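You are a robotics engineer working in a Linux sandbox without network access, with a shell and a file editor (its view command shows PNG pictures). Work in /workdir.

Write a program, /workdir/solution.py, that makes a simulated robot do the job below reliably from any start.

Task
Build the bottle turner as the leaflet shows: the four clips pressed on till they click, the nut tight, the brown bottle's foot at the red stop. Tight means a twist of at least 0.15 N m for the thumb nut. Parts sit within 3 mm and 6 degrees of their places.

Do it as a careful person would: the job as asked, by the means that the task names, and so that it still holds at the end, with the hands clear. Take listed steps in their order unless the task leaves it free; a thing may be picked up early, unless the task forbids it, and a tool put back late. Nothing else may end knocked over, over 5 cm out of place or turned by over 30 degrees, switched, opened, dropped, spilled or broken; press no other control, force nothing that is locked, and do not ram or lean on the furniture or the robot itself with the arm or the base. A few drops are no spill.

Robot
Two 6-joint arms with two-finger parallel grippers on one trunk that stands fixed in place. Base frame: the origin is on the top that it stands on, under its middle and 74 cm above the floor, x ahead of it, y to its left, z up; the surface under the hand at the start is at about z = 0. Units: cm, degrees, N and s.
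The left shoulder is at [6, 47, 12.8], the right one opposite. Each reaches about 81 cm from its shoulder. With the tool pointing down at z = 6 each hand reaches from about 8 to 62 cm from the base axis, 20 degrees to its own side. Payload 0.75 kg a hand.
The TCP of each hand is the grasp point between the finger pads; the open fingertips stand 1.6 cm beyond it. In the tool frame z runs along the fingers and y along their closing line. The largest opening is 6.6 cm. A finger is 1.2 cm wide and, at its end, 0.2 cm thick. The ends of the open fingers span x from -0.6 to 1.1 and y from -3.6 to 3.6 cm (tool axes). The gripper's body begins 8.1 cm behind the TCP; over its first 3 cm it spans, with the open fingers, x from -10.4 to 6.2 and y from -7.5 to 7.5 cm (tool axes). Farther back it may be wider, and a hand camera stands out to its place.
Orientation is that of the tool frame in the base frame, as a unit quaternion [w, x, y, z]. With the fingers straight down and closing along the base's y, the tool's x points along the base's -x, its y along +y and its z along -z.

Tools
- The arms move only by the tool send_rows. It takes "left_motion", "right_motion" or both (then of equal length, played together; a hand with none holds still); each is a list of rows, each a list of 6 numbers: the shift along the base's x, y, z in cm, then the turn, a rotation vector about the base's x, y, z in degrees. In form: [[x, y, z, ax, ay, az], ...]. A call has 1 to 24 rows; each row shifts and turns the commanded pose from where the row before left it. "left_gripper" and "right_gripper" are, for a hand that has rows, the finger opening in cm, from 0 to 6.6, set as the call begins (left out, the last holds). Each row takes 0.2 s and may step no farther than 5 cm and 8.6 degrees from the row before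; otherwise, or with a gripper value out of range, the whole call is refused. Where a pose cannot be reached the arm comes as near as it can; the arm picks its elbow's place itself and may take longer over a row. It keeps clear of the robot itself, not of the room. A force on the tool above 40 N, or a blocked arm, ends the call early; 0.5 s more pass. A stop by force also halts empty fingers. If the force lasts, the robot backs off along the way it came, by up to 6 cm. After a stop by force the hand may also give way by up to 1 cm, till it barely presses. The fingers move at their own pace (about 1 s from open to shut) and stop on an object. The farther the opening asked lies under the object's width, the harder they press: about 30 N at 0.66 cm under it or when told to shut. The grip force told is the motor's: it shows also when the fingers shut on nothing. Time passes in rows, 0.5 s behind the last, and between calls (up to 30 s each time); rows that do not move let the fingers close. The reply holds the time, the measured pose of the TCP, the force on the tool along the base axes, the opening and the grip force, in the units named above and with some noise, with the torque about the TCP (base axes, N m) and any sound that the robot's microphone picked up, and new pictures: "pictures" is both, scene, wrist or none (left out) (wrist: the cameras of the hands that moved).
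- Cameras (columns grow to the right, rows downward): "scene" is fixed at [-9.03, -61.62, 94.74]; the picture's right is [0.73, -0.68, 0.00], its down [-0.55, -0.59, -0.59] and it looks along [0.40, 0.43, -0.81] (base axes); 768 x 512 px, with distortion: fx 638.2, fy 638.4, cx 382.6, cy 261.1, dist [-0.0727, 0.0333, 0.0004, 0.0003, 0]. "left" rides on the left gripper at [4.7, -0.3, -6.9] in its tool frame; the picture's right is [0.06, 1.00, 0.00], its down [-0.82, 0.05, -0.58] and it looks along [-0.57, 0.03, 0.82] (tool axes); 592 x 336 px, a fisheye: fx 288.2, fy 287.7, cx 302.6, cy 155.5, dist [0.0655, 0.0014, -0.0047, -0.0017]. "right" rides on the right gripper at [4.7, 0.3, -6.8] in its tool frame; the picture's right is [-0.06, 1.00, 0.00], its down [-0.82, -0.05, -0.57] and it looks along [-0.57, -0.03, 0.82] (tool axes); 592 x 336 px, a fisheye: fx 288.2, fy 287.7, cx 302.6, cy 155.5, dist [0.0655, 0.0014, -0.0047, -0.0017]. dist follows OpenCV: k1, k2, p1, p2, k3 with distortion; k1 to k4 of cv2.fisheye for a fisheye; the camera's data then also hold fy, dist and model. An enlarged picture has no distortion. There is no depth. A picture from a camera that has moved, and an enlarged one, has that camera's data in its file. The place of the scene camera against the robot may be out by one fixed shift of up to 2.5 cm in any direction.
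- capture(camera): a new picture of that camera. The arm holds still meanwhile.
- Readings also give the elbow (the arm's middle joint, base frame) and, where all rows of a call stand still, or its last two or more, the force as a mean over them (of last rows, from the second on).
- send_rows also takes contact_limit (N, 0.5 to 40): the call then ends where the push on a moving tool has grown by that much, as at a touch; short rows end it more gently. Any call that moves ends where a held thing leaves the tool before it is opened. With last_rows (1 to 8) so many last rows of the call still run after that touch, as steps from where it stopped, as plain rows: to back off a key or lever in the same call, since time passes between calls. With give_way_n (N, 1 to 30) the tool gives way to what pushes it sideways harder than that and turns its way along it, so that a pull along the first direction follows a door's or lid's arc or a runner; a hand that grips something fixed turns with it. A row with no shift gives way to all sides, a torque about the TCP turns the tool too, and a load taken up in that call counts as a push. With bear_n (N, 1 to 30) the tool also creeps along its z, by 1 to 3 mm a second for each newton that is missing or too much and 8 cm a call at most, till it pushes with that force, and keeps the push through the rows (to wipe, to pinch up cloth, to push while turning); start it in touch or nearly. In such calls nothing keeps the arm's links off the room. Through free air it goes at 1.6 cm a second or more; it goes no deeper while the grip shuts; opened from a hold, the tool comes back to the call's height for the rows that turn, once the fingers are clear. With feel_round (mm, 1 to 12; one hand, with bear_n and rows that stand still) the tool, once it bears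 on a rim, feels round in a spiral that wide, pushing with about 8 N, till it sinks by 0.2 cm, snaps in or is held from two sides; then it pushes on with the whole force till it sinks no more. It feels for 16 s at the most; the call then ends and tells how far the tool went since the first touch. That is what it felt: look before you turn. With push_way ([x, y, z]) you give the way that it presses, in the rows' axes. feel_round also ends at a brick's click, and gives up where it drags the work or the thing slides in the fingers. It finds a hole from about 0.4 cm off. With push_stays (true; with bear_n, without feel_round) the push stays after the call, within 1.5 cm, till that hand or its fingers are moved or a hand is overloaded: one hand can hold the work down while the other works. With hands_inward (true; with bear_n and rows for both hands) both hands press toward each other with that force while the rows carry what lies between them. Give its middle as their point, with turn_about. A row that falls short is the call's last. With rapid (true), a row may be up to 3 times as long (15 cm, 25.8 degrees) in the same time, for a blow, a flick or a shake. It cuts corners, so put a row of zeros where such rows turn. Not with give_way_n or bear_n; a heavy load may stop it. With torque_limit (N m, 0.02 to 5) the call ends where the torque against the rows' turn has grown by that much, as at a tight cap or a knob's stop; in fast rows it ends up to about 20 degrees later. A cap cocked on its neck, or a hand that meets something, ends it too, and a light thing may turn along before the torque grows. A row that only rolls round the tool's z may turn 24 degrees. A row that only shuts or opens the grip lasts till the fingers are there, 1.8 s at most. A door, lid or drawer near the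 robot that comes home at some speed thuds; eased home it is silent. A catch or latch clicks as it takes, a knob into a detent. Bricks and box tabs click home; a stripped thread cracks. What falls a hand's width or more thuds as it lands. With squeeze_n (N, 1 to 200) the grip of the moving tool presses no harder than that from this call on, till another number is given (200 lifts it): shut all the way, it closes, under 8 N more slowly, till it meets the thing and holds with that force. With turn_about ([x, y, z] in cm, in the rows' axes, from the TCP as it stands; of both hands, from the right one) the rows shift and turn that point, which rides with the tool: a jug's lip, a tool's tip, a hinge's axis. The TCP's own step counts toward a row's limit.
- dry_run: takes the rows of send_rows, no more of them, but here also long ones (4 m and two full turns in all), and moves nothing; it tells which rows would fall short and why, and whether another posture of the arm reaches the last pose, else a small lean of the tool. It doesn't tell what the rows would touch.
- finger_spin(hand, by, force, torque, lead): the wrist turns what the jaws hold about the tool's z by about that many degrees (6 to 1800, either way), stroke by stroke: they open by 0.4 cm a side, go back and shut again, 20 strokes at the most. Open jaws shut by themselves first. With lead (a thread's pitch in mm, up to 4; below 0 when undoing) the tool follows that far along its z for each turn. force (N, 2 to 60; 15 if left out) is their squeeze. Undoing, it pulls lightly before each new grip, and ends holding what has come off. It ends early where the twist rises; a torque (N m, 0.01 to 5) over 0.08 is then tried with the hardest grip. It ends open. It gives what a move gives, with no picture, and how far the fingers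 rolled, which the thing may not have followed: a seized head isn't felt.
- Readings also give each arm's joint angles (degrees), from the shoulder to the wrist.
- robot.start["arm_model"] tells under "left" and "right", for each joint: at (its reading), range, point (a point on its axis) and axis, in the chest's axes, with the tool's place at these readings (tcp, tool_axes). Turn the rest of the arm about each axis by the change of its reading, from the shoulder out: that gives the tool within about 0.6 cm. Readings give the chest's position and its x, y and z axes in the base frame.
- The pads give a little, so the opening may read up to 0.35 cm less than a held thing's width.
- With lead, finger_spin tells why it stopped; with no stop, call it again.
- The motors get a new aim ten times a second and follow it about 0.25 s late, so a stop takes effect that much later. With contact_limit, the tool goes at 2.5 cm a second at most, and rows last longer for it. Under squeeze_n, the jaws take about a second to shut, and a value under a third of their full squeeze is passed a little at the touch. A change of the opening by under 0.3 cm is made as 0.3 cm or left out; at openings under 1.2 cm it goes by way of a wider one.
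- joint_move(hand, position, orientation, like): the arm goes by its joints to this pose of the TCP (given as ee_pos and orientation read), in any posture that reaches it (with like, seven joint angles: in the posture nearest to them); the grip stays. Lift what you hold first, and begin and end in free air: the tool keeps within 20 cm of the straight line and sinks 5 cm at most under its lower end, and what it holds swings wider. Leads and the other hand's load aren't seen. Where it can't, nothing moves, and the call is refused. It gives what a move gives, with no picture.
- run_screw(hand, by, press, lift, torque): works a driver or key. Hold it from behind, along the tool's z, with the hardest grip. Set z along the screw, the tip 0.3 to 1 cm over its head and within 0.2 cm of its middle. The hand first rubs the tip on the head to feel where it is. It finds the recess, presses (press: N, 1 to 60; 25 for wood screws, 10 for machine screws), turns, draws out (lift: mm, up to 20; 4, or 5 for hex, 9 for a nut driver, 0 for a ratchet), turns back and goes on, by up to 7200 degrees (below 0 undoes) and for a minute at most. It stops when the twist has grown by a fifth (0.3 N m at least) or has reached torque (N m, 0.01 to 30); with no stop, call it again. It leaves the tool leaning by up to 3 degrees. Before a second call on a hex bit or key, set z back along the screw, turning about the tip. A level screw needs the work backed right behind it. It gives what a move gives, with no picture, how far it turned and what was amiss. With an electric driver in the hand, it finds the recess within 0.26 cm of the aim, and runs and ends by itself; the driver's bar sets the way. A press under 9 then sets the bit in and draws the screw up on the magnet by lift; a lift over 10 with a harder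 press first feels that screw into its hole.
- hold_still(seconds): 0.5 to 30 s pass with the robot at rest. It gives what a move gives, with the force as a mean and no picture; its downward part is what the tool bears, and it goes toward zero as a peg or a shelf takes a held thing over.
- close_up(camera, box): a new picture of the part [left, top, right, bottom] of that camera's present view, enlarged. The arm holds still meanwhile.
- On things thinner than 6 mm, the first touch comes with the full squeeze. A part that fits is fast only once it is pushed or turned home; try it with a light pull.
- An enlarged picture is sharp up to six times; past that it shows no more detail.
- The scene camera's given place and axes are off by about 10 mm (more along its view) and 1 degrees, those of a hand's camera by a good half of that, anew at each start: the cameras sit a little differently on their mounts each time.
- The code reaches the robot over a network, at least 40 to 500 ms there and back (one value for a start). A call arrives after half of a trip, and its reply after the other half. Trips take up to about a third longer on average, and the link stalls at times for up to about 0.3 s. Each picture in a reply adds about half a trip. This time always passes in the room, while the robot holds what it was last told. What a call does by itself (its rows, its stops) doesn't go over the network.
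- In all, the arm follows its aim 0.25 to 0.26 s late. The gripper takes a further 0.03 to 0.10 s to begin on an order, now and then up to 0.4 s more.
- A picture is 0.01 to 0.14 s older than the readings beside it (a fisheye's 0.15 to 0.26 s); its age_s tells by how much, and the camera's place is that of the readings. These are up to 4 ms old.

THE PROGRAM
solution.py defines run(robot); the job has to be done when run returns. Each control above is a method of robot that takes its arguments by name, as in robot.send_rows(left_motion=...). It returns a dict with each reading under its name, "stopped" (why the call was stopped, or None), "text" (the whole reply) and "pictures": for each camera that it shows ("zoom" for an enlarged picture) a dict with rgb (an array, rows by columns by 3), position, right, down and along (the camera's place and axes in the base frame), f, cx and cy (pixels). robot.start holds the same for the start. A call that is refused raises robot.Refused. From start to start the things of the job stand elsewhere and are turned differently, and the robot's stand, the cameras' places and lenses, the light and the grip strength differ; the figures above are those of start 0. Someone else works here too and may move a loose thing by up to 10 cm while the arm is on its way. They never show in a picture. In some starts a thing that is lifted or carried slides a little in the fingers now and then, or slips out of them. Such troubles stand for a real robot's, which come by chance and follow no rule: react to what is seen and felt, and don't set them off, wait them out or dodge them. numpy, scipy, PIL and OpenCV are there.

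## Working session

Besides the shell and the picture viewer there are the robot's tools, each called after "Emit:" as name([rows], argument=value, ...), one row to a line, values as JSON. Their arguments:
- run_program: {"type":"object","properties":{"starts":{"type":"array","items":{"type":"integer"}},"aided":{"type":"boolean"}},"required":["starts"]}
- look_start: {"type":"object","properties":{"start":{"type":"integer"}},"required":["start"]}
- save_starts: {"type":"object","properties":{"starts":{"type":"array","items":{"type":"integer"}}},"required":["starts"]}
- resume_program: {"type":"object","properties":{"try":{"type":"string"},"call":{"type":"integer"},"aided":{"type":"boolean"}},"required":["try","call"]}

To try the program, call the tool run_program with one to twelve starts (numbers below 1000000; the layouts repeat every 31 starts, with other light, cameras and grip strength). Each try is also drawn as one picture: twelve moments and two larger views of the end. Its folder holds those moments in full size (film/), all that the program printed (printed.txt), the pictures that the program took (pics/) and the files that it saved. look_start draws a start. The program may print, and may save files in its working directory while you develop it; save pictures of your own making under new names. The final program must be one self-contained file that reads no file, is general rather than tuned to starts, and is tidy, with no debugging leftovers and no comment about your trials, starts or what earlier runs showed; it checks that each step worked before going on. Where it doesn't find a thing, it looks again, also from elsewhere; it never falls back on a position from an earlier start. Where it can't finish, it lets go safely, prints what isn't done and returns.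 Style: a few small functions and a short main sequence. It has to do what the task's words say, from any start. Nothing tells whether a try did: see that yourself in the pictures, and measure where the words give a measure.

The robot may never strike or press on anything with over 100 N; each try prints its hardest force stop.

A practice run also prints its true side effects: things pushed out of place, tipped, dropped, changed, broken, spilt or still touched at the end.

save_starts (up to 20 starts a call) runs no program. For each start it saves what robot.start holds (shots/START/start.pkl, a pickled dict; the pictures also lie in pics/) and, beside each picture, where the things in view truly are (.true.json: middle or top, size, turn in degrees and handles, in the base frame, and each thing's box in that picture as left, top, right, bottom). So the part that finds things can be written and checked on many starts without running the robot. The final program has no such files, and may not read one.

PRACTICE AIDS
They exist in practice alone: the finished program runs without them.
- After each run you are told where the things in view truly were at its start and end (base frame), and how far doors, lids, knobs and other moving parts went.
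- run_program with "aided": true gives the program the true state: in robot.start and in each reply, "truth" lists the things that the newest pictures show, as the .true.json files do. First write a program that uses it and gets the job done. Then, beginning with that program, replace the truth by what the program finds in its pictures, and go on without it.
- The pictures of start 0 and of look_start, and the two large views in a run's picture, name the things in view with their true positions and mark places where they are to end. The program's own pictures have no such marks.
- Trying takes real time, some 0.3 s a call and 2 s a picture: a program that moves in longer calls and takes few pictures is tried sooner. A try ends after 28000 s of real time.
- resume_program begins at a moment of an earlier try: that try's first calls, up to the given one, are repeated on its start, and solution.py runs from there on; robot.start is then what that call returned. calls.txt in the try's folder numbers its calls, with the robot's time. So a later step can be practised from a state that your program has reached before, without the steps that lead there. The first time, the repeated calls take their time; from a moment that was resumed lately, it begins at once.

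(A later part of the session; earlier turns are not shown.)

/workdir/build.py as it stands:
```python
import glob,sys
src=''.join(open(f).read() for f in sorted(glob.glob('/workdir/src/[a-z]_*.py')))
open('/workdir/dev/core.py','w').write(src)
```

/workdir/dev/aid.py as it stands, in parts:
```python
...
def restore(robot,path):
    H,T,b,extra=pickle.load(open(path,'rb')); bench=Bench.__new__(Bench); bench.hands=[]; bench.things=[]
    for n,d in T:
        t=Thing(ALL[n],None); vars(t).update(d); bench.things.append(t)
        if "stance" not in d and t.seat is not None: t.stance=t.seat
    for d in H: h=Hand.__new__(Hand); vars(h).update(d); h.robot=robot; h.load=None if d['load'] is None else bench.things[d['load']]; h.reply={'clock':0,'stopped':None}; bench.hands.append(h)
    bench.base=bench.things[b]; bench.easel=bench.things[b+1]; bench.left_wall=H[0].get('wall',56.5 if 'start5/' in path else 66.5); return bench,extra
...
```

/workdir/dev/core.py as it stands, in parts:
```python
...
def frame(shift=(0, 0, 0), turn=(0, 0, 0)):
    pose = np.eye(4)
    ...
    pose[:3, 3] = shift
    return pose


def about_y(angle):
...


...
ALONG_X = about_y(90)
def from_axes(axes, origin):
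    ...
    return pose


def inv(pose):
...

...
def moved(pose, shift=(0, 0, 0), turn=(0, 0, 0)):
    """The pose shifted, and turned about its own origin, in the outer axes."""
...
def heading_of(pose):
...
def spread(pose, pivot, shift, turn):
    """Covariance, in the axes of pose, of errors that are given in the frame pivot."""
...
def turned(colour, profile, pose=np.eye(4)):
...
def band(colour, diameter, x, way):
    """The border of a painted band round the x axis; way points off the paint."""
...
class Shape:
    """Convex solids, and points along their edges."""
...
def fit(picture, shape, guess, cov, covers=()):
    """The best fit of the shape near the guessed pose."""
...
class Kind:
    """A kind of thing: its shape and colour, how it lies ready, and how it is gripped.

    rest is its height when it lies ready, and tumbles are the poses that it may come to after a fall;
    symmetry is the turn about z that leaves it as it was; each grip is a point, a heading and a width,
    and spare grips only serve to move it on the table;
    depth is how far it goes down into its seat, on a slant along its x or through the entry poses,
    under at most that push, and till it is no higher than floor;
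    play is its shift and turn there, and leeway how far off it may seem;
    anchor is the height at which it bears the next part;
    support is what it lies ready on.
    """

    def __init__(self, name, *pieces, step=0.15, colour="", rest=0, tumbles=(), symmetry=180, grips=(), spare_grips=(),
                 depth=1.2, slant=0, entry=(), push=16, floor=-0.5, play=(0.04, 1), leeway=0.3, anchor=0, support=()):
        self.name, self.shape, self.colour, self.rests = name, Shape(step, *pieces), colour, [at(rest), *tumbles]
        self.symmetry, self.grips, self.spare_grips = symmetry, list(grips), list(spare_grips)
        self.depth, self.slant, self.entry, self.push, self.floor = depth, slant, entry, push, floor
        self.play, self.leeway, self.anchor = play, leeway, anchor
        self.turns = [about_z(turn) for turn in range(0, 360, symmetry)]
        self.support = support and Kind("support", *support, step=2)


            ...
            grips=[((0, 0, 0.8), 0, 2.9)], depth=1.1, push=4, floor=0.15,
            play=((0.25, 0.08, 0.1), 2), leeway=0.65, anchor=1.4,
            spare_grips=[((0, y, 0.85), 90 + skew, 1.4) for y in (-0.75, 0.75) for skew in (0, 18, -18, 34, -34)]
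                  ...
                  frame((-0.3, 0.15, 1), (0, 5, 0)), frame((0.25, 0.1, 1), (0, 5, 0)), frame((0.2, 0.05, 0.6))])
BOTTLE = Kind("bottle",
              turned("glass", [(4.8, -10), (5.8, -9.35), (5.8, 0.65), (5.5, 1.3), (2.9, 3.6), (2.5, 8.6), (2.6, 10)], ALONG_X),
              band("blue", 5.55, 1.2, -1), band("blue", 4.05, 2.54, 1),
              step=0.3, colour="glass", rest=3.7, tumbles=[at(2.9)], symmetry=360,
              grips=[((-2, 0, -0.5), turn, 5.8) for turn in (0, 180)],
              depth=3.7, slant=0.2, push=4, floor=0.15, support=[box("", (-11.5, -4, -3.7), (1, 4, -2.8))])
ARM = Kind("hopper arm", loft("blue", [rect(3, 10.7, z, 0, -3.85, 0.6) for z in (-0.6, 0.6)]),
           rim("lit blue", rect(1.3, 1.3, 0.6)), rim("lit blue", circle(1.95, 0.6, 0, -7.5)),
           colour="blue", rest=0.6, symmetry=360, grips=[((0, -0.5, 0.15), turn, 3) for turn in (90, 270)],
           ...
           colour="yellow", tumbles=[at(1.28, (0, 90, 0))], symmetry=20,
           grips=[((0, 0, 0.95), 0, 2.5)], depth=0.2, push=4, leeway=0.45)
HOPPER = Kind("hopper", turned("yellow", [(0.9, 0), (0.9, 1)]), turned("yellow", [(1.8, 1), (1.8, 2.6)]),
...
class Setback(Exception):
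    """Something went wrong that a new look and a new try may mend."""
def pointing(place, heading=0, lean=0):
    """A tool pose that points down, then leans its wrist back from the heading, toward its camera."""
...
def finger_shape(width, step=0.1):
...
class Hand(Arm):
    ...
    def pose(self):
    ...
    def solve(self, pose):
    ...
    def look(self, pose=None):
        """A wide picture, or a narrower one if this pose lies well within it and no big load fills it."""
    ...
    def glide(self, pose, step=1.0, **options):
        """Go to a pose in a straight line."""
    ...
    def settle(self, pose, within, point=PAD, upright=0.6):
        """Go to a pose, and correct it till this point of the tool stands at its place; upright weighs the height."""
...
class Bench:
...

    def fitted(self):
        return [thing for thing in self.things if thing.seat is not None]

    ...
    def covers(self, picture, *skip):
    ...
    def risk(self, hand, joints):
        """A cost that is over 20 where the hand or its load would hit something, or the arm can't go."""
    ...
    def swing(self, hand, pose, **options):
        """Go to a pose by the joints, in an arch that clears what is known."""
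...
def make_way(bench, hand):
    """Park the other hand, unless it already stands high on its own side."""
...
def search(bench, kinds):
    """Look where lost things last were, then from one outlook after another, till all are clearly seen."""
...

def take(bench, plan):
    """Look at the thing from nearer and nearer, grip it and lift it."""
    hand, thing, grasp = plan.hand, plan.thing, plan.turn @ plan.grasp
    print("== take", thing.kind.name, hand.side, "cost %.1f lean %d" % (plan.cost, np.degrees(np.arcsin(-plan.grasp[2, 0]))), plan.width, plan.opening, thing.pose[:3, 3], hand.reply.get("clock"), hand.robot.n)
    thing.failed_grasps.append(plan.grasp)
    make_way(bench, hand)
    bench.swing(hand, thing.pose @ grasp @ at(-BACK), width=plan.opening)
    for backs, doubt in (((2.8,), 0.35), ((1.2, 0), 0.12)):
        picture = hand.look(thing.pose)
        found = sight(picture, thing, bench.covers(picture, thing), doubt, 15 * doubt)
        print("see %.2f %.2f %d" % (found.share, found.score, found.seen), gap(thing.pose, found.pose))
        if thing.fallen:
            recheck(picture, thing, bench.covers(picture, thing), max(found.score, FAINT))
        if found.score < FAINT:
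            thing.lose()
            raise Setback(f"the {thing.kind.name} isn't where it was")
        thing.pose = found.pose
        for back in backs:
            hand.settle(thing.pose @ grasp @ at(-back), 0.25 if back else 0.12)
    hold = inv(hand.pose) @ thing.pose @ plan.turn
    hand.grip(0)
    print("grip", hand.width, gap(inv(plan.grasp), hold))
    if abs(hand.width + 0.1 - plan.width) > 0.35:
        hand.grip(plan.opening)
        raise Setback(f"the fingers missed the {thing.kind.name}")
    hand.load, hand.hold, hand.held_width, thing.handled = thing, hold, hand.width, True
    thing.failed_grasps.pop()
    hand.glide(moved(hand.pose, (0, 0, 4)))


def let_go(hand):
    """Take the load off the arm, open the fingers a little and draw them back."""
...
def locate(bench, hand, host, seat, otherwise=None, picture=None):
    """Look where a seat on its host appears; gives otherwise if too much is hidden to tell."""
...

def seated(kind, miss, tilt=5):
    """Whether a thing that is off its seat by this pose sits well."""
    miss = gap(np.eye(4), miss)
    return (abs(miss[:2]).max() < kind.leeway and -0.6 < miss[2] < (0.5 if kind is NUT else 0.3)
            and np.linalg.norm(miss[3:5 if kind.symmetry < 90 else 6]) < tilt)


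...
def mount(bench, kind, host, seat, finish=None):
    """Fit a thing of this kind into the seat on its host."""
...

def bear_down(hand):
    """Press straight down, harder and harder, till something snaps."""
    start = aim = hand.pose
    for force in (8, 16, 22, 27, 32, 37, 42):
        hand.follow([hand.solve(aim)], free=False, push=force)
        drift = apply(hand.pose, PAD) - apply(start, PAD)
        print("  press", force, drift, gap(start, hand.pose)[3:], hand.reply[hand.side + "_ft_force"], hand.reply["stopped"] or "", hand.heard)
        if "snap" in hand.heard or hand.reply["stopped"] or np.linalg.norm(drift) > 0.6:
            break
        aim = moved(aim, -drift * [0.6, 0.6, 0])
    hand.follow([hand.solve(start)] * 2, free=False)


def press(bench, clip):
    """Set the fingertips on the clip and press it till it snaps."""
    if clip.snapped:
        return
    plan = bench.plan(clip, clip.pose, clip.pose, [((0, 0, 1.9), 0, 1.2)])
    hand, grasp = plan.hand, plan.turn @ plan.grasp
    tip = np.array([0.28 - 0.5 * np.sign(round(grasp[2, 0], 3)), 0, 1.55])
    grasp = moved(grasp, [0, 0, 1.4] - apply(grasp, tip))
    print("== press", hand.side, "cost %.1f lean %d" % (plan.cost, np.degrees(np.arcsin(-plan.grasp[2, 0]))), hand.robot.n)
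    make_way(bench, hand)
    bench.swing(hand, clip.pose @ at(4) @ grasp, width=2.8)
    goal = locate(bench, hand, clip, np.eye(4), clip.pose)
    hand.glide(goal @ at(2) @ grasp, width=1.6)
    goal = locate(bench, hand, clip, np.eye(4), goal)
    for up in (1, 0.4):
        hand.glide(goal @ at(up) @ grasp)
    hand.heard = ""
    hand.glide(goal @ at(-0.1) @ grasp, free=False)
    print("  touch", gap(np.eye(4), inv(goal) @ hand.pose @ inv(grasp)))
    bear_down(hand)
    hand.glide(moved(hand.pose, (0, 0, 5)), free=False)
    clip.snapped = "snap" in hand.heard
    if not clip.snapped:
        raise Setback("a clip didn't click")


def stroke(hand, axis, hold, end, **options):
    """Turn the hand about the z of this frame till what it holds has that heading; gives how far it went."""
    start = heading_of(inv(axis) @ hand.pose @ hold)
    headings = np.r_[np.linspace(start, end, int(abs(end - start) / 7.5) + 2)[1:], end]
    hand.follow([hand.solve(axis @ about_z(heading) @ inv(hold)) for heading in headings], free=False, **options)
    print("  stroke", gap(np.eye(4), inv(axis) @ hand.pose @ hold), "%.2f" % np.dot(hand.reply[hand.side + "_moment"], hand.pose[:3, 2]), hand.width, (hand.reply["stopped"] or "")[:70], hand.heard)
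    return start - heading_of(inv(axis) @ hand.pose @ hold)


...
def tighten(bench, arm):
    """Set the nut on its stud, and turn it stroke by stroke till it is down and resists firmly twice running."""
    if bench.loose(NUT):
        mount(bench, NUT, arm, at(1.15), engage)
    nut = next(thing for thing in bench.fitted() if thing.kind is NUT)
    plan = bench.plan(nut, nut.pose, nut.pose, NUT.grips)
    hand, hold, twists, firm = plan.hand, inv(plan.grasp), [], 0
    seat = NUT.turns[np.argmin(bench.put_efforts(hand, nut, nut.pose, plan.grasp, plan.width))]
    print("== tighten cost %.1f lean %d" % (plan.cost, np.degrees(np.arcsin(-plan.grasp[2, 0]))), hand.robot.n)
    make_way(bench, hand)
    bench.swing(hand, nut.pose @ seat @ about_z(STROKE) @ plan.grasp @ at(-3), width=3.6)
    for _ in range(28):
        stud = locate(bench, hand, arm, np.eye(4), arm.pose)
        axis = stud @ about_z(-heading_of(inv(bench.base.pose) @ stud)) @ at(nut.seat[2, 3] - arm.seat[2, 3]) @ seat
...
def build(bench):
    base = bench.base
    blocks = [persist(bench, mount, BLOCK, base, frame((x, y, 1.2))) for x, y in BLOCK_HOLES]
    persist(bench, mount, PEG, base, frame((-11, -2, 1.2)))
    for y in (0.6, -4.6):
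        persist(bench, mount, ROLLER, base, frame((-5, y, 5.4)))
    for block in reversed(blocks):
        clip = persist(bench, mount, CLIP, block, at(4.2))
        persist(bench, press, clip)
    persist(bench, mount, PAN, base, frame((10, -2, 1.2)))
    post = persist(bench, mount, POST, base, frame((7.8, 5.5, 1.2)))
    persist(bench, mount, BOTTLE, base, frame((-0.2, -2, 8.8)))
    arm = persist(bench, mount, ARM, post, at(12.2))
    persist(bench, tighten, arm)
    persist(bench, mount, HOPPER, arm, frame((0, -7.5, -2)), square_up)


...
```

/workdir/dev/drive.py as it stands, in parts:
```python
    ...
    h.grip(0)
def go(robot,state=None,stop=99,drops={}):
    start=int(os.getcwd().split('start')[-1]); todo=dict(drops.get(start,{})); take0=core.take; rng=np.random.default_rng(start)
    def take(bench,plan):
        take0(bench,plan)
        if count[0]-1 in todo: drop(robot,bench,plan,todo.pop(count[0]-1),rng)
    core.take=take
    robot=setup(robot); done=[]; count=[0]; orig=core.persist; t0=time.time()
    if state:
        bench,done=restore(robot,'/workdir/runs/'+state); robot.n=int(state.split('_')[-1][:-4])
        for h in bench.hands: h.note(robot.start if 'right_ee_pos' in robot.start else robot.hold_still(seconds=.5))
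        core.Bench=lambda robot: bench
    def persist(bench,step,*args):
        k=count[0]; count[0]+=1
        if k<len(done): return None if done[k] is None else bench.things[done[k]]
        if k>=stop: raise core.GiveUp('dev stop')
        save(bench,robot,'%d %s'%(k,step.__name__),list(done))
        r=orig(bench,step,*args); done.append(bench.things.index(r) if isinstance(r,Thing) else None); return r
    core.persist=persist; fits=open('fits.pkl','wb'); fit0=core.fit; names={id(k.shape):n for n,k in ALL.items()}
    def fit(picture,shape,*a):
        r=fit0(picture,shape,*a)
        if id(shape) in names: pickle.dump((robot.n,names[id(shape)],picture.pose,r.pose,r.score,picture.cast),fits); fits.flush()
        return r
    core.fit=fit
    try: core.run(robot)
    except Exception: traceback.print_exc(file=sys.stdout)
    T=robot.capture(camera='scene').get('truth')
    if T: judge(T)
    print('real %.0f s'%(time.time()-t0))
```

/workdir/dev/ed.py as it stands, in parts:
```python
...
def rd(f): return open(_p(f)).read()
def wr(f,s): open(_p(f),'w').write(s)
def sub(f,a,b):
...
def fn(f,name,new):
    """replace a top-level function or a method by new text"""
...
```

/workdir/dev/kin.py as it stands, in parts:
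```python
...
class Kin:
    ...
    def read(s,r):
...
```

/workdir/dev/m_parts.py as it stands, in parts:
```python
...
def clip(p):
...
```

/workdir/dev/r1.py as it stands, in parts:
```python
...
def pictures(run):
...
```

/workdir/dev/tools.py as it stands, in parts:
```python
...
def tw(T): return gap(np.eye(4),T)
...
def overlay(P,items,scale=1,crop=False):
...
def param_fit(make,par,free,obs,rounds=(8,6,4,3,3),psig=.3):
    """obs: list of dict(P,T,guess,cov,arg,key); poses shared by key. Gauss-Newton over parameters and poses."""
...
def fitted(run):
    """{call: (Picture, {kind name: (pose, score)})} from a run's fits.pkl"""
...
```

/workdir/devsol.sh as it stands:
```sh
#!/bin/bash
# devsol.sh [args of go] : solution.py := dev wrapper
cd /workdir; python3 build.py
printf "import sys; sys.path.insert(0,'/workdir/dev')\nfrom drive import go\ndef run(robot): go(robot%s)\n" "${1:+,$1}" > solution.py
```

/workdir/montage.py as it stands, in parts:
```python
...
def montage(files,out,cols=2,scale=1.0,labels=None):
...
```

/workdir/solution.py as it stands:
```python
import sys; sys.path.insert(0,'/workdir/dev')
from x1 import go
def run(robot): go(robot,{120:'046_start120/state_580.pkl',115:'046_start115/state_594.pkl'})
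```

View /workdir/tmp/m.png

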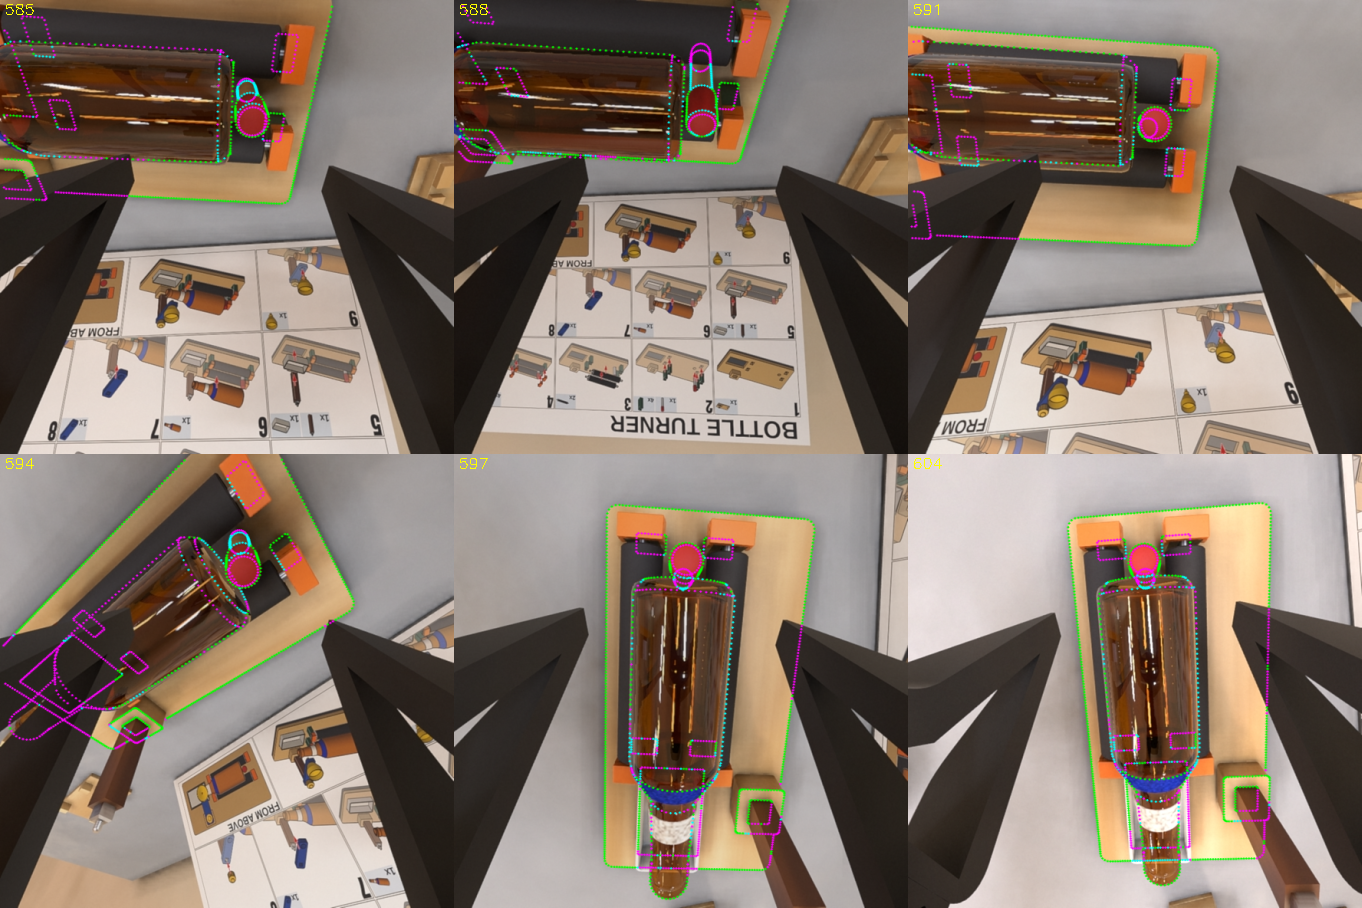

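```bash
cd /workdir/dev; cat tools.py | head -80; cat r1.py
```

```text
import sys; sys.path.insert(0,'/workdir')
import core, vis, numpy as np, cv2
from core import *
from rec import load
from montage import montage
from col import white
np.set_printoptions(precision=2,suppress=True,linewidth=200)
def tw(T): return gap(np.eye(4),T)
def campose(p): return from_axes([p['right'],p['down'],p['along']],p['position'])
def zooms(d):
    log=load(d); st=log[0][3]; cast={c:white(vis.Picture(st['pictures'][c]))[[0,2]] for c in ('left','right','scene')}
    out=[];last=st
    for n,name,kw,rep,dt in log:
        if 'left_ee_pos' in rep: last=rep
        if name=='close_up':
            p=rep['pictures']['zoom']; P=Picture(p,campose(p),cast[kw['camera']]); P.data=p; P.side=kw['camera']; P.r=last; P.n=n; out.append(P)
    return st,out
def overlay(P,items,scale=1,crop=False):
    im=cv2.resize(np.ascontiguousarray(P.data['rgb'][:,:,::-1]),None,fx=scale,fy=scale,interpolation=cv2.INTER_CUBIC); allu=[]
    for it in items:
        o=Outline(P,it[0],it[1],it[2] if len(it)>2 else ())
        if not len(o.pixels): continue
        off,cl=o.offsets(P,3); allu.append(o.pixels)
        for p,f,c in zip(o.pixels,off,cl):
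            col=(0,255,0) if c>.7 and abs(f)<1.5 else (255,255,0) if c>.3 and abs(f)<1.5 else (255,0,255)
            cv2.circle(im,tuple(int(round(((v+.5)*scale-.5)*16)) for v in p),14,col,-1,cv2.LINE_AA,4)
    if crop and allu:
        u=np.concatenate(allu)*scale; c=(u.min(0)+u.max(0))/2; h=(u.max(0)-u.min(0)).max()/2*1.2+10
        im=cv2.warpAffine(im,np.array([[1,0,h-c[0]],[0,1,h-c[1]]])*crop/2/h,(crop,crop),flags=cv2.INTER_AREA)
    return im
def old(pieces):
    s=vis.Shape()
    for c,e,so in pieces: s.E.append(e); s.solids+=so; s.tags+=[(c,int(not so))]*len(e)
    return s
def param_fit(make,par,free,obs,rounds=(8,6,4,3,3),psig=.3):
    """obs: list of dict(P,T,guess,cov,arg,key); poses shared by key. Gauss-Newton over parameters and poses."""
    keys=sorted({o['key'] for o in obs}); par0=dict(par); n=len(free); pose={o['key']:o['T'] for o in obs}; first={o['key']:o for o in obs}
    for reach in rounds:
        cache={}; rows=[]
        for o in obs:
            a=o.get('arg')
            if a not in cache: cache[a]=[make(par,a)]+[make({**par,f:par[f]+1e-4},a) for f in free]
            S=cache[a]; T=pose[o['key']]; ol=Outline(o['P'],S[0],T,o.get('covers',()))
            if len(ol.pixels)<8: continue
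            off,cl=ol.offsets(o['P'],reach); J=np.zeros((len(off),n+6*len(keys))); k=keys.index(o['key']); J[:,n+6*k:n+6*k+6]=ol.slope
            for j,s in enumerate(S[1:]):
                if s.points.shape==S[0].points.shape: J[:,j]=(ol.slope[:,:3]*(s.points-S[0].points)[ol.index]).sum(1)*1e4
            rows.append((J,off,cl*ol.length/max(ol.length.sum(),100)*80))
        J,off,w=(np.concatenate(x) for x in zip(*rows)); H0=np.zeros((J.shape[1],)*2); d=np.zeros(J.shape[1]); H0[:n,:n]=np.eye(n)/psig**2; d[:n]=[par[f]-par0[f] for f in free]
        for k,key in enumerate(keys): sl=slice(n+6*k,n+6*k+6); H0[sl,sl]=np.linalg.inv(first[key]['cov']); d[sl]=tw(inv(first[key]['guess'])@pose[key])
        x=np.zeros(J.shape[1])
        for sc in np.maximum(reach*np.array([.7,.35,.2,.1]),.6):
            pull=J.T*w/(1+((off-J@x)/sc)**2); C=np.linalg.inv(H0+pull@J); x=C@(pull@off-H0@d)
        for j,f in enumerate(free): par[f]+=x[j]
        for k,key in enumerate(keys): pose[key]=pose[key]@frame(x[n+6*k:n+6*k+3],x[n+6*k+3:n+6*k+6])
    for o in obs: o['T']=pose[o['key']]
    print('median res %.2f'%np.median(abs(off-J@x)[w>0]),{f:'%.3f+-%.3f'%(par[f],C[j,j]**.5) for j,f in enumerate(free)})
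def pinhole(p,f=220,size=592):
    V=vis.Picture(p); g=np.stack(np.meshgrid(np.arange(size),np.arange(size)),-1); X=np.dstack([(g-[size/2,size*.35])/f,np.ones((size,size))])
    u=V.project(apply(V.T,X)).astype(np.float32); return dict(p,rgb=cv2.remap(V.rgb,u[...,0],u[...,1],cv2.INTER_CUBIC,borderMode=cv2.BORDER_REPLICATE),f=f,cx=size/2,cy=size*.35)
import pickle
def fitted(run):
    """{call: (Picture, {kind name: (pose, score)})} from a run's fits.pkl"""
    log={e[0]:e for e in load('../runs/'+run,False) if e[1]=='close_up'}; F={}
    with open('../runs/%s/fits.pkl'%run,'rb') as f:
        while True:
            try: n,name,cam,pose,score,cast=pickle.load(f)
            except Exception: break
            F.setdefault(n,{}); old=F[n].get(name)
            if old is None or score>old[2]+.07: F[n][name]=(cam,pose,score,cast)
    def get(n):
        cam,_,_,cast=next(iter(F[n].values())); d=dict(log[n][3]['pictures']['zoom']); d['rgb']=cv2.imdecode(d['rgb'],1)
        return Picture(d,cam,cast),{k:v[1:3] for k,v in F[n].items()}
    return F,get
"""r1.py RUN KIND call... : scores of all rests near the program's fit"""
from aid import *
from tools import load
def pictures(run):
    log={e[0]:e for e in load('../runs/'+run,False)}; F={}
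    with open('../runs/%s/fits.pkl'%run,'rb') as f:
        while True:
            try: n,name,cam,pose,score,cast=pickle.load(f)
            except Exception: break
            F.setdefault(n,[]).append((name,cam,pose,score,cast))
    def get(n):
        while log[n][1]!='close_up': n+=1
        d=dict(log[n][3]['pictures']['zoom']); d['rgb']=cv2.imdecode(d['rgb'],1); _,cam,_,_,cast=F[n][0]; P=Picture(d,cam,cast); P.fingers=[]
        return n,P,F[n]
    return get
if __name__=='__main__':
    get=pictures(sys.argv[1]); kind=ALL[sys.argv[2]]; spot=None
    for a in sys.argv[3:]:
        if ',' in a: spot=np.array(eval(a)); continue
        n,P,F=get(int(a)); out={}
        for f in candidates(P,kind,[],.5,4,fallen=True):
            c=apply(f.pose,(kind.shape.low+kind.shape.high)/2)
            if np.linalg.norm(c[:2]-spot)<2:
                k=int(np.argmin([abs(abs(r[2,:3])*[1,1,0]+r[2,:3]*[0,0,1]-abs(f.pose[2,:3])*[1,1,0]-f.pose[2,:3]*[0,0,1]).sum() for r in kind.rests])); out[k]=max(out.get(k,(0,)),(round(f.score,2),round(f.share,2)))
        print(n,'dist %.0f'%np.linalg.norm(P.pose[:3,3]-[*spot,0]),'elev %.0f'%np.degrees(np.arcsin(unit(P.pose[:3,3]-[*spot,0])[2])),{k:tuple(map(float,v)) for k,v in sorted(out.items())})
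```

```bash
cd /workdir/dev; cat > x2.py <<'E'
from tools import *
F,get=fitted('047_start120')
obs=[]
def make(p,a=None):
    return Shape(.3,turned("glass",[(p['d0'],-10),(5.8,p['x1']),(5.8,p['x2']),(p['d3'],p['x3']),(p['d4'],p['x4']),(p['d5'],8.6),(p['d6'],p['x6'])],ALONG_X),band("blue",p['b0d'],p['b0'],-1),band("blue",p['b1d'],p['b1'],1))
par=dict(d0=4.8,x1=-9.35,x2=.65,d3=5.5,x3=1.3,d4=2.9,x4=3.6,d5=2.5,d6=2.6,x6=10,b0d=5.55,b0=1.2,b1d=4.05,b1=2.54)
T=frame((.1,-2,8.56))
for n in F:
    P,f=get(n); P.pose=inv(f['base'][0])@P.pose
    obs.append(dict(P=P,T=T,guess=T,cov=spread(T,T,(.1,.05,.03),(.01,.3,.5)),key=0))
if len(sys.argv)>1:
    param_fit(make,par,['d0','x1','x6','b0','b1','d6'],obs,rounds=(4,3,3)); print(tw(obs[0]['T']))
ims=[overlay(o['P'],[(make(par),o['T'])],4,900) for o in obs]
montage([ims[1],ims[4]],'../tmp/m.png',2,1,['a','b'])
E
python3 x2.py fit
```

```text
median res 0.71 {'d0': '4.982+-0.072', 'x1': '-9.400+-0.013', 'x6': '9.959+-0.067', 'b0': '1.131+-0.018', 'b1': '2.540+-0.300', 'd6': '2.595+-0.067'}
[ 0.12 -1.96  8.54 -0.   -0.36  0.16]
```

View /workdir/tmp/m.png

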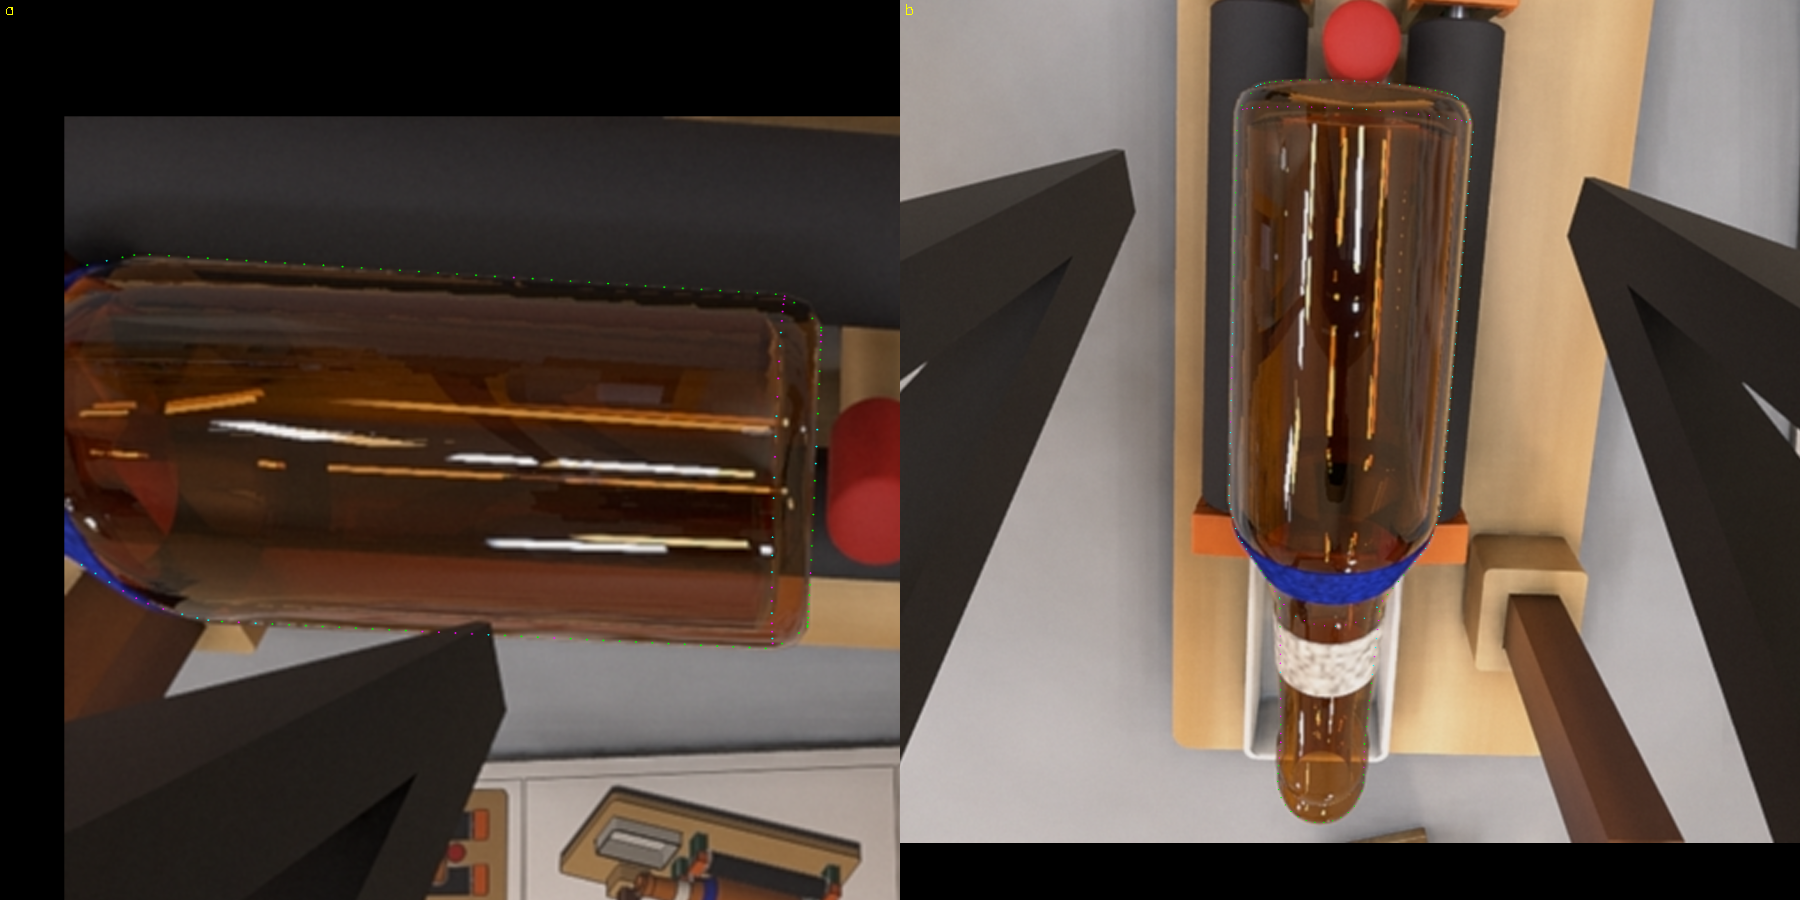

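```bash
cd /workdir/dev; cat > x3.py <<'E'
from aid import *
from r1 import pictures
import re
def make(foot,b0,b1): return Shape(.3,turned("glass",foot+[(5.8,.65),(5.5,1.3),(2.9,3.6),(2.5,8.6),(2.6,10)],ALONG_X),band("blue",5.55,b0,-1),band("blue",4.05,b1,1))
S={'old':BOTTLE.shape,'new':make([(4.8,-10),(5.5,-9.85),(5.8,-9.4)],1.13,2.5),'n2':make([(4.8,-10),(5.5,-9.85),(5.8,-9.4)],1.1,2.4)}
bench=restore(None,'../runs/046_start120/state_580.pkl')[0]
cov=[(t.kind.shape,t.seat) for t in bench.fitted() if t.kind is not BOTTLE]
for s in range(112,124):
    run='046_start%d'%s; get=pictures(run); txt=open('../runs/%s/out.txt'%run).read()
    sv={int(l.split()[3]):int(l.split()[2]) for l in txt.splitlines() if 'SAVED' in l}
    J=[l for l in txt.splitlines() if 'JUDGE' in l][0]; b=re.search(r'bott (\S+) y(\S+)',J)
    out='%d true %+.2f'%(s,-.05+int(b.group(1).split(',')[0])/10)
    for step in (20,19,18):
        n,P,F=get(sv[step]); B=[f for f in F if f[0]=='base'][0][2]; G=B@frame((-.05,-2,8.62))
        fing=[(finger_shape(6.6 if step==20 else 3),P.pose@inv(bench.hands[0].told_mount))]
        out+=' |'
        for k,sh in S.items():
            if step<20 and k!='new': continue
            f=fit(P,sh,G,spread(G,G,(.2,.15,.1),(4,1,2)),fing+[(a,B@p) for a,p in cov]); c=(inv(B)@f.pose)[:3,3]
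            out+=' %s %.2f'%(k,f.score)+(' x%+.2f z%.2f;'%(c[0],c[2]) if step==20 else ' seen %d'%f.seen)
    print(out)
E
python3 x3.py
```

```text
112 true -0.05 | old 0.50 x-0.28 z8.74; new 0.57 x-0.29 z8.60; n2 0.57 x-0.29 z8.60; | new 0.20 seen 469 | new 0.23 seen 833
113 true +0.05 | old 0.50 x-0.21 z8.63; new 0.48 x-0.11 z8.56; n2 0.48 x-0.11 z8.56; | new 0.30 seen 351 | new 0.17 seen 600
114 true -0.05 | old 0.58 x-0.15 z8.80; new 0.56 x-0.02 z8.61; n2 0.56 x-0.02 z8.61; | new 0.00 seen 0 | new 0.19 seen 847
115 true +0.25 | old 0.66 x+0.10 z8.73; new 0.58 x-0.17 z8.45; n2 0.58 x-0.17 z8.45; | new 0.22 seen 376 | new 0.15 seen 823
116 true -0.05 | old 0.53 x-0.20 z8.66; new 0.55 x-0.14 z8.54; n2 0.55 x-0.14 z8.54; | new 0.25 seen 516 | new 0.22 seen 914
117 true -0.05 | old 0.59 x-0.15 z8.72; new 0.54 x+0.17 z8.71; n2 0.54 x+0.17 z8.71; | new 0.00 seen 113 | new 0.20 seen 736
118 true -0.15 | old 0.50 x-0.21 z8.80; new 0.50 x-0.46 z8.72; n2 0.50 x-0.46 z8.72; | new 0.16 seen 439 | new 0.29 seen 726
119 true -0.05 | old 0.49 x-0.13 z8.70; new 0.46 x-0.21 z8.82; n2 0.46 x-0.21 z8.82; | new 0.22 seen 364 | new 0.17 seen 681
120 true +0.15 | old 0.56 x+0.02 z8.69; new 0.52 x+0.10 z8.65; n2 0.52 x+0.10 z8.65; | new 0.00 seen 0 | new 0.20 seen 830
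121 true -0.25 | old 0.49 x-0.37 z8.72; new 0.49 x+0.02 z8.46; n2 0.49 x+0.02 z8.46; | new 0.00 seen 0 | new 0.17 seen 681
122 true -0.05 | old 0.56 x-0.30 z8.69; new 0.51 x-0.34 z8.69; n2 0.51 x-0.34 z8.69; | new 0.18 seen 546 | new 0.18 seen 890
123 true -0.15 | old 0.51 x-0.30 z8.64; new 0.47 x-0.55 z8.57; n2 0.47 x-0.55 z8.57; | new 0.37 seen 438 | new 0.22 seen 836
```

```bash
cd /workdir/dev; cat > x2.py <<'E'
from tools import *
def make(p,a=None):
    r=p['r']; foot=[(5.8-2*r*(1-np.sin(t)),-10+r*(1-np.cos(t))) for t in np.radians([0,22.5,45,67.5,90])]
    prof=foot+[(5.8,p['x2']),(p['d3'],p['x3']),(p['d4'],p['x4']),(p['d5'],8.6),(p['d6'],p['x6'])]
    d=lambda x:np.interp(x,*np.array(prof).T[::-1])+.03
    return Shape(.3,turned("glass",prof,ALONG_X),band("blue",d(p['b0']),p['b0'],-1),band("blue",d(p['b1']),p['b1'],1))
par=dict(r=.55,x2=.65,d3=5.5,x3=1.3,d4=2.9,x4=3.6,d5=2.5,d6=2.6,x6=10,b0=1.15,b1=2.54)
obs=[]
F,get=fitted('047_start120'); T=frame((.1,-2,8.56))
for n in F:
    P,f=get(n); P.pose=inv(f['base'][0])@P.pose
    obs.append(dict(P=P,T=T,guess=T,cov=spread(T,T,(.1,.05,.03),(.01,.3,.5)),key=0))
for s in range(112,124):
    F,get=fitted('046_start%d'%s); txt=open('../runs/046_start%d/out.txt'%s).read()
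    sv={int(l.split()[3]):int(l.split()[2]) for l in txt.splitlines() if 'SAVED' in l}
    for n in [n for n in F if n>sv[19] and 'bottle' in F[n] and 'base' not in F[n]][:2]:
        P,f=get(n); T=f['bottle'][0]
        obs.append(dict(P=P,T=T,guess=T,cov=spread(T,T,(.3,.2,.2),(.01,.5,.5)),key=s*1000+n,covers=[(finger_shape(6.6),P.pose@inv(frame((4.7,0,-6.85))@from_axes([[0,1,0],[-.82,0,-.57],[-.57,0,.82]],(0,0,0))))]))
param_fit(make,par,['r','x2','d3','x3','d4','x4','x6','b0','b1','d6'],obs,rounds=(5,4,3,3)); print(tw(obs[0]['T']))
print(np.array([tw(inv(o['guess'])@o['T']) for o in obs[6:]]).mean(0))
ims=[overlay(o['P'],[(make(par),o['T'])],3,700) for o in (obs[4],obs[7],obs[15])]
montage(ims,'../tmp/m.png',3,.9,['a','b','c'])
E
python3 x2.py fit
```

```text
median res 0.30 {'r': '0.598+-0.033', 'x2': '0.568+-0.034', 'd3': '5.468+-0.016', 'x3': '1.318+-0.026', 'd4': '2.912+-0.013', 'x4': '3.502+-0.020', 'x6': '9.963+-0.070', 'b0': '1.128+-0.017', 'b1': '2.490+-0.018', 'd6': '2.586+-0.068'}
[ 0.11 -1.97  8.54 -0.   -0.39  0.12]
[ 0.07  0.   -0.02  0.   -0.02  0.  ]
```

View /workdir/tmp/m.png

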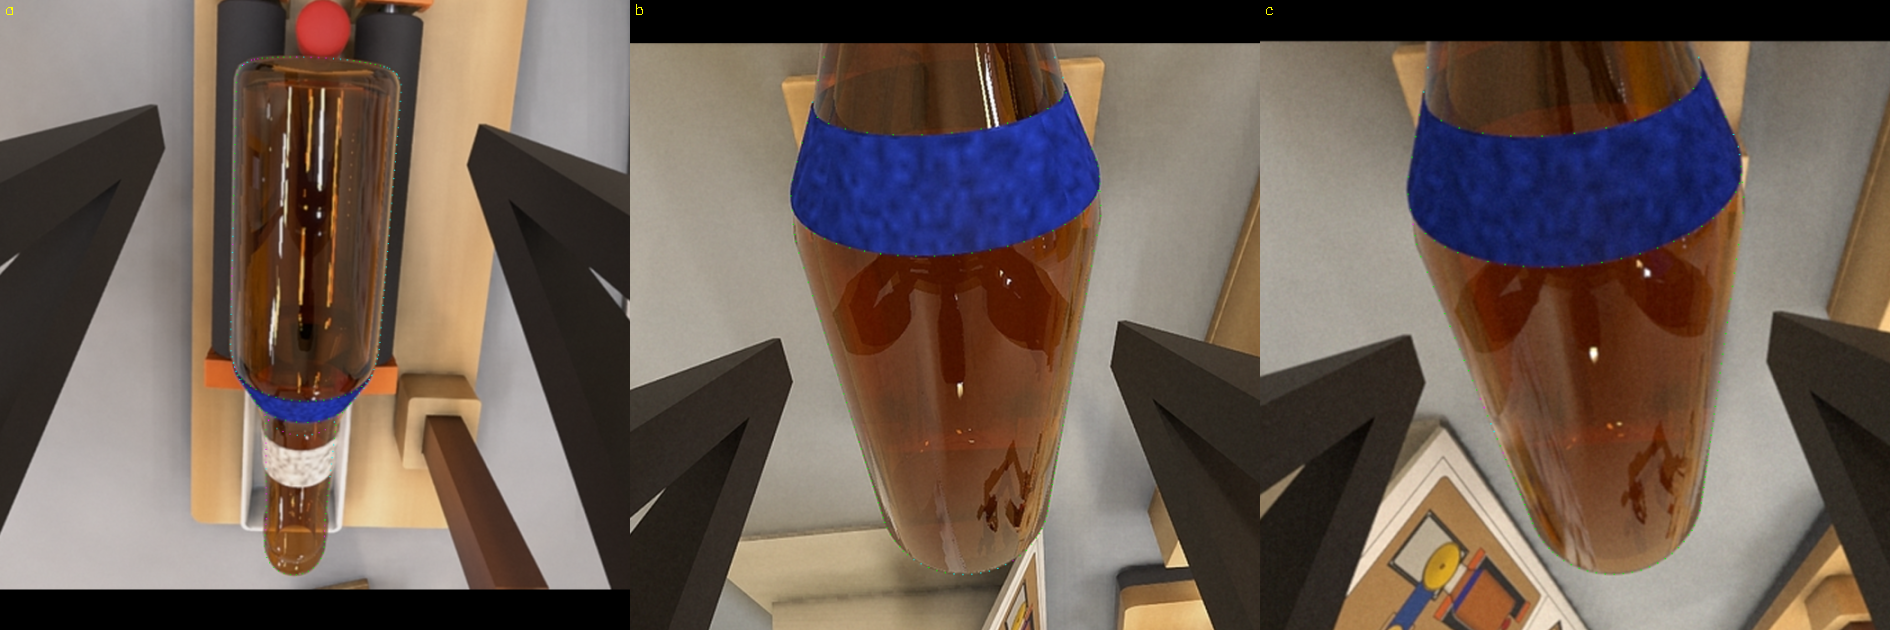

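```bash
cd /workdir/dev; python3 - <<'E'
import re
s=open('x3.py').read()
s=re.sub(r"S=\{.*\}\n","S={'old':BOTTLE.shape,'new':Shape(.3,turned('glass',[(4.6,-10),(5.06,-9.95),(5.45,-9.82),(5.71,-9.63),(5.8,-9.4),(5.8,.57),(5.47,1.32),(2.91,3.5),(2.5,8.6),(2.6,10)],ALONG_X),band('blue',5.59,1.13,-1),band('blue',4.13,2.49,1))}\n",s)
open('x3.py','w').write(s)
E
python3 x3.py; cat ed.py
```

```text
112 true -0.05 | old 0.50 x-0.28 z8.74; new 0.59 x-0.20 z8.67; | new 0.20 seen 476 | new 0.19 seen 1109
113 true +0.05 | old 0.50 x-0.21 z8.63; new 0.56 x-0.10 z8.62; | new 0.29 seen 363 | new 0.14 seen 878
114 true -0.05 | old 0.58 x-0.15 z8.80; new 0.59 x-0.01 z8.57; | new 0.00 seen 0 | new 0.18 seen 1131
115 true +0.25 | old 0.66 x+0.10 z8.73; new 0.72 x+0.19 z8.71; | new 0.19 seen 396 | new 0.15 seen 1084
116 true -0.05 | old 0.53 x-0.20 z8.66; new 0.63 x-0.08 z8.68; | new 0.23 seen 546 | new 0.18 seen 1173
117 true -0.05 | old 0.59 x-0.15 z8.72; new 0.61 x-0.06 z8.70; | new 0.00 seen 108 | new 0.16 seen 1000
118 true -0.15 | old 0.50 x-0.21 z8.80; new 0.56 x-0.18 z8.76; | new 0.14 seen 644 | new 0.24 seen 961
119 true -0.05 | old 0.49 x-0.13 z8.70; new 0.55 x-0.08 z8.65; | new 0.21 seen 379 | new 0.14 seen 971
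120 true +0.15 | old 0.56 x+0.02 z8.69; new 0.61 x+0.12 z8.66; | new 0.00 seen 0 | new 0.17 seen 1118
121 true -0.25 | old 0.49 x-0.37 z8.72; new 0.56 x-0.28 z8.72; | new 0.00 seen 0 | new 0.15 seen 955
122 true -0.05 | old 0.56 x-0.30 z8.69; new 0.58 x-0.15 z8.73; | new 0.15 seen 561 | new 0.15 seen 1182
123 true -0.15 | old 0.51 x-0.30 z8.64; new 0.56 x-0.18 z8.67; | new 0.27 seen 597 | new 0.17 seen 1117
def _p(f): return '/workdir/src/'+f+('' if f.endswith('.py') else '.py')
def rd(f): return open(_p(f)).read()
def wr(f,s): open(_p(f),'w').write(s)
def sub(f,a,b):
    s=rd(f); assert s.count(a)==1,(f,a[:60],s.count(a)); wr(f,s.replace(a,b))
def fn(f,name,new):
    """replace a top-level function or a method by new text"""
    import re
    s=rd(f); m=re.search(r'^( *)(def|class) %s\b'%name,s,re.M); assert m,name; ind=m.group(1)
    e=re.search(r'\n+(?=^ {0,%d}\S)'%len(ind),s[m.end():],re.M); end=m.end()+e.start() if e else len(s.rstrip('\n'))
    wr(f,s[:m.start()]+new.strip('\n')+s[end:] if new else s[:m.start()]+s[end:].lstrip('\n'))
```

```bash
cd /workdir/dev; python3 - <<'E'
from ed import *
s=rd('c_parts'); a=s.index('BOTTLE = Kind('); b=s.index('ARM = Kind(')
wr('c_parts',s[:a]+'''BOTTLE = Kind("bottle",
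              turned("glass", [(4.6, -10), (5.06, -9.95), (5.45, -9.82), (5.71, -9.63), (5.8, -9.4), (5.8, 0.57),
                               (5.47, 1.32), (2.91, 3.5), (2.5, 8.6), (2.6, 10)], ALONG_X),
              band("blue", 5.59, 1.13, -1), band("blue", 4.13, 2.49, 1),
              step=0.3, colour="glass", rest=3.7, tumbles=[at(2.9)], symmetry=360,
              grips=[((-2, 0, -0.5), turn, 5.8) for turn in (0, 180)], depth=3.85, slant=0.2, push=4, floor=0.7,
              leeway=(0.5, 0.9), support=[box("", (-11.5, -4, -3.7), (1, 4, -2.8))])
'''+s[b:])
sub('c_parts','leeway=0.3, anchor','leeway=(0.3, 0.3), anchor')
sub('c_parts','leeway=0.65','leeway=(0.65, 0.3)')
sub('c_parts','leeway=0.45','leeway=(0.45, 0.5)')
sub('c_parts','and leeway how far off it may seem;','and leeway how far aside and how high it may seem;')
fn('i_work','seated','''def seated(kind, miss, tilt=5):
    """Whether a thing that is off its seat by this pose sits well."""
    miss, (aside, up) = gap(np.eye(4), miss), kind.leeway
    return abs(miss[:2]).max() < aside and -0.6 < miss[2] < up and np.linalg.norm(miss[3:5 if kind.symmetry < 90 else 6]) < tilt''')
sub('i_work','def take(bench, plan):','def take(bench, plan, lift=4):')
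sub('i_work','''    thing.failed_grasps.pop()
    hand.glide(moved(hand.pose, (0, 0, 4)))''','''    thing.failed_grasps.pop()
    hand.glide(moved(hand.pose, (0, 0, lift)))''')
sub('i_work','''def bear_down(hand):''','''def reach_for(bench, thing, grips):
    """The easiest way to grip a thing where it sits."""
    plan = bench.plan(thing, thing.pose, thing.pose, grips)
    if not plan.hand:
        raise Setback(f"the {thing.kind.name} is out of reach")
    return plan


def bear_down(hand):''')
sub('i_work','plan = bench.plan(clip, clip.pose, clip.pose, [((0, 0, 1.9), 0, 1.2)])','plan = reach_for(bench, clip, [((0, 0, 1.9), 0, 1.2)])')
sub('i_work','plan = bench.plan(nut, nut.pose, nut.pose, NUT.grips)','plan = reach_for(bench, nut, NUT.grips)')
sub('i_work','nut = next(thing for thing in bench.fitted() if thing.kind is NUT)','nut = bench.one(NUT)')
sub('g_bench','''    def fitted(self):''','''    def one(self, kind):
        return next(thing for thing in self.things if thing.kind is kind)

    def fitted(self):''')
sub('i_work','''def stroke(hand,''','''def line_up(hand, goal, base):
    """Hold the bottle just clear of the rollers, exactly at its place along them."""
    hand.settle(moved(goal, (0, 0, 0.2)) @ inv(hand.hold), 0.07, hand.hold[:3, 3], 0.4)


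def foot_miss(bench, bottle):
    """Look down on the bottle's foot; gives how far it is from its place at the stop."""
    foot = bottle.pose @ frame((-10, 0, 0))
    views = [(hand, pointing(foot[:3, 3], heading_of(foot) + heading, lean) @ at(-8))
             for heading, lean in ((0, -25), (45, 0), (90, 15)) for hand in bench.hands]
    hand, pose = min(views, key=lambda view: bench.risk(view[0], view[0].solve(view[1])))
    make_way(bench, hand)
    bench.swing(hand, pose, width=OPEN)
    picture = hand.look(foot)
    goal = locate(bench, hand, bench.base, bottle.seat, bottle.pose, picture)
    found = fit(picture, BOTTLE.shape, goal, spread(goal, goal, (0.3, 0.1, 0.1), (1, 0.5, 1)), bench.covers(picture, bottle))
    print("foot", hand.side, round(heading_of(inv(foot) @ pose @ about_y(180))), "%.2f" % found.score, gap(np.eye(4), inv(goal) @ found.pose), hand.robot.n)
    return (inv(goal) @ found.pose)[0, 3]


def lay_bottle(bench):
    """Lay the bottle on the rollers, and lift it along them till its foot is seen to be at the stop."""
    bottle, seat = bench.one(BOTTLE), frame((-0.06, -2, 8.65))
    if bottle.seat is None:
        mount(bench, BOTTLE, bench.base, seat, line_up)
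    for allowed in (0.12, 0.12, 0.15, 0.2):
        miss = foot_miss(bench, bottle)
        if abs(miss) < allowed:
            return
        plan, bottle.seat = reach_for(bench, bottle, BOTTLE.grips), None
        take(bench, plan, 0.3)
        line_up(plan.hand, bottle.pose @ frame((-miss, 0, 0)), bench.base)
        let_go(plan.hand)
        bottle.seat, bottle.pose = seat, bench.base.pose @ seat
    raise Setback("the bottle's foot isn't at the stop")


def stroke(hand,''')
sub('j_main','persist(bench, mount, BOTTLE, base, frame((-0.2, -2, 8.8)))','persist(bench, lay_bottle)')
E
python3 - <<'E'
s=open('/workdir/dev/drive.py').read()
s=s.replace("def go(robot,state=None,stop=99,drops={}):","def go(robot,state=None,stop=99,drops={},off=0):")
s=s.replace("""    def take(bench,plan):
        take0(bench,plan)""","""    if isinstance(state,dict): state=state[start]
    line0=core.line_up; offs=[off]
    def line_up(hand,goal,base): line0(hand,goal@frame((offs.pop() if offs else 0,0,0)),base)
    core.line_up=line_up
    def take(bench,plan,*a):
        take0(bench,plan,*a)""")
open('/workdir/dev/drive.py','w').write(s)
E
cd ..; ./devsol.sh "{120:'046_start120/state_542.pkl',115:'046_start115/state_539.pkl'},stop=20,off=.35"
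```

```text
(no output)
```

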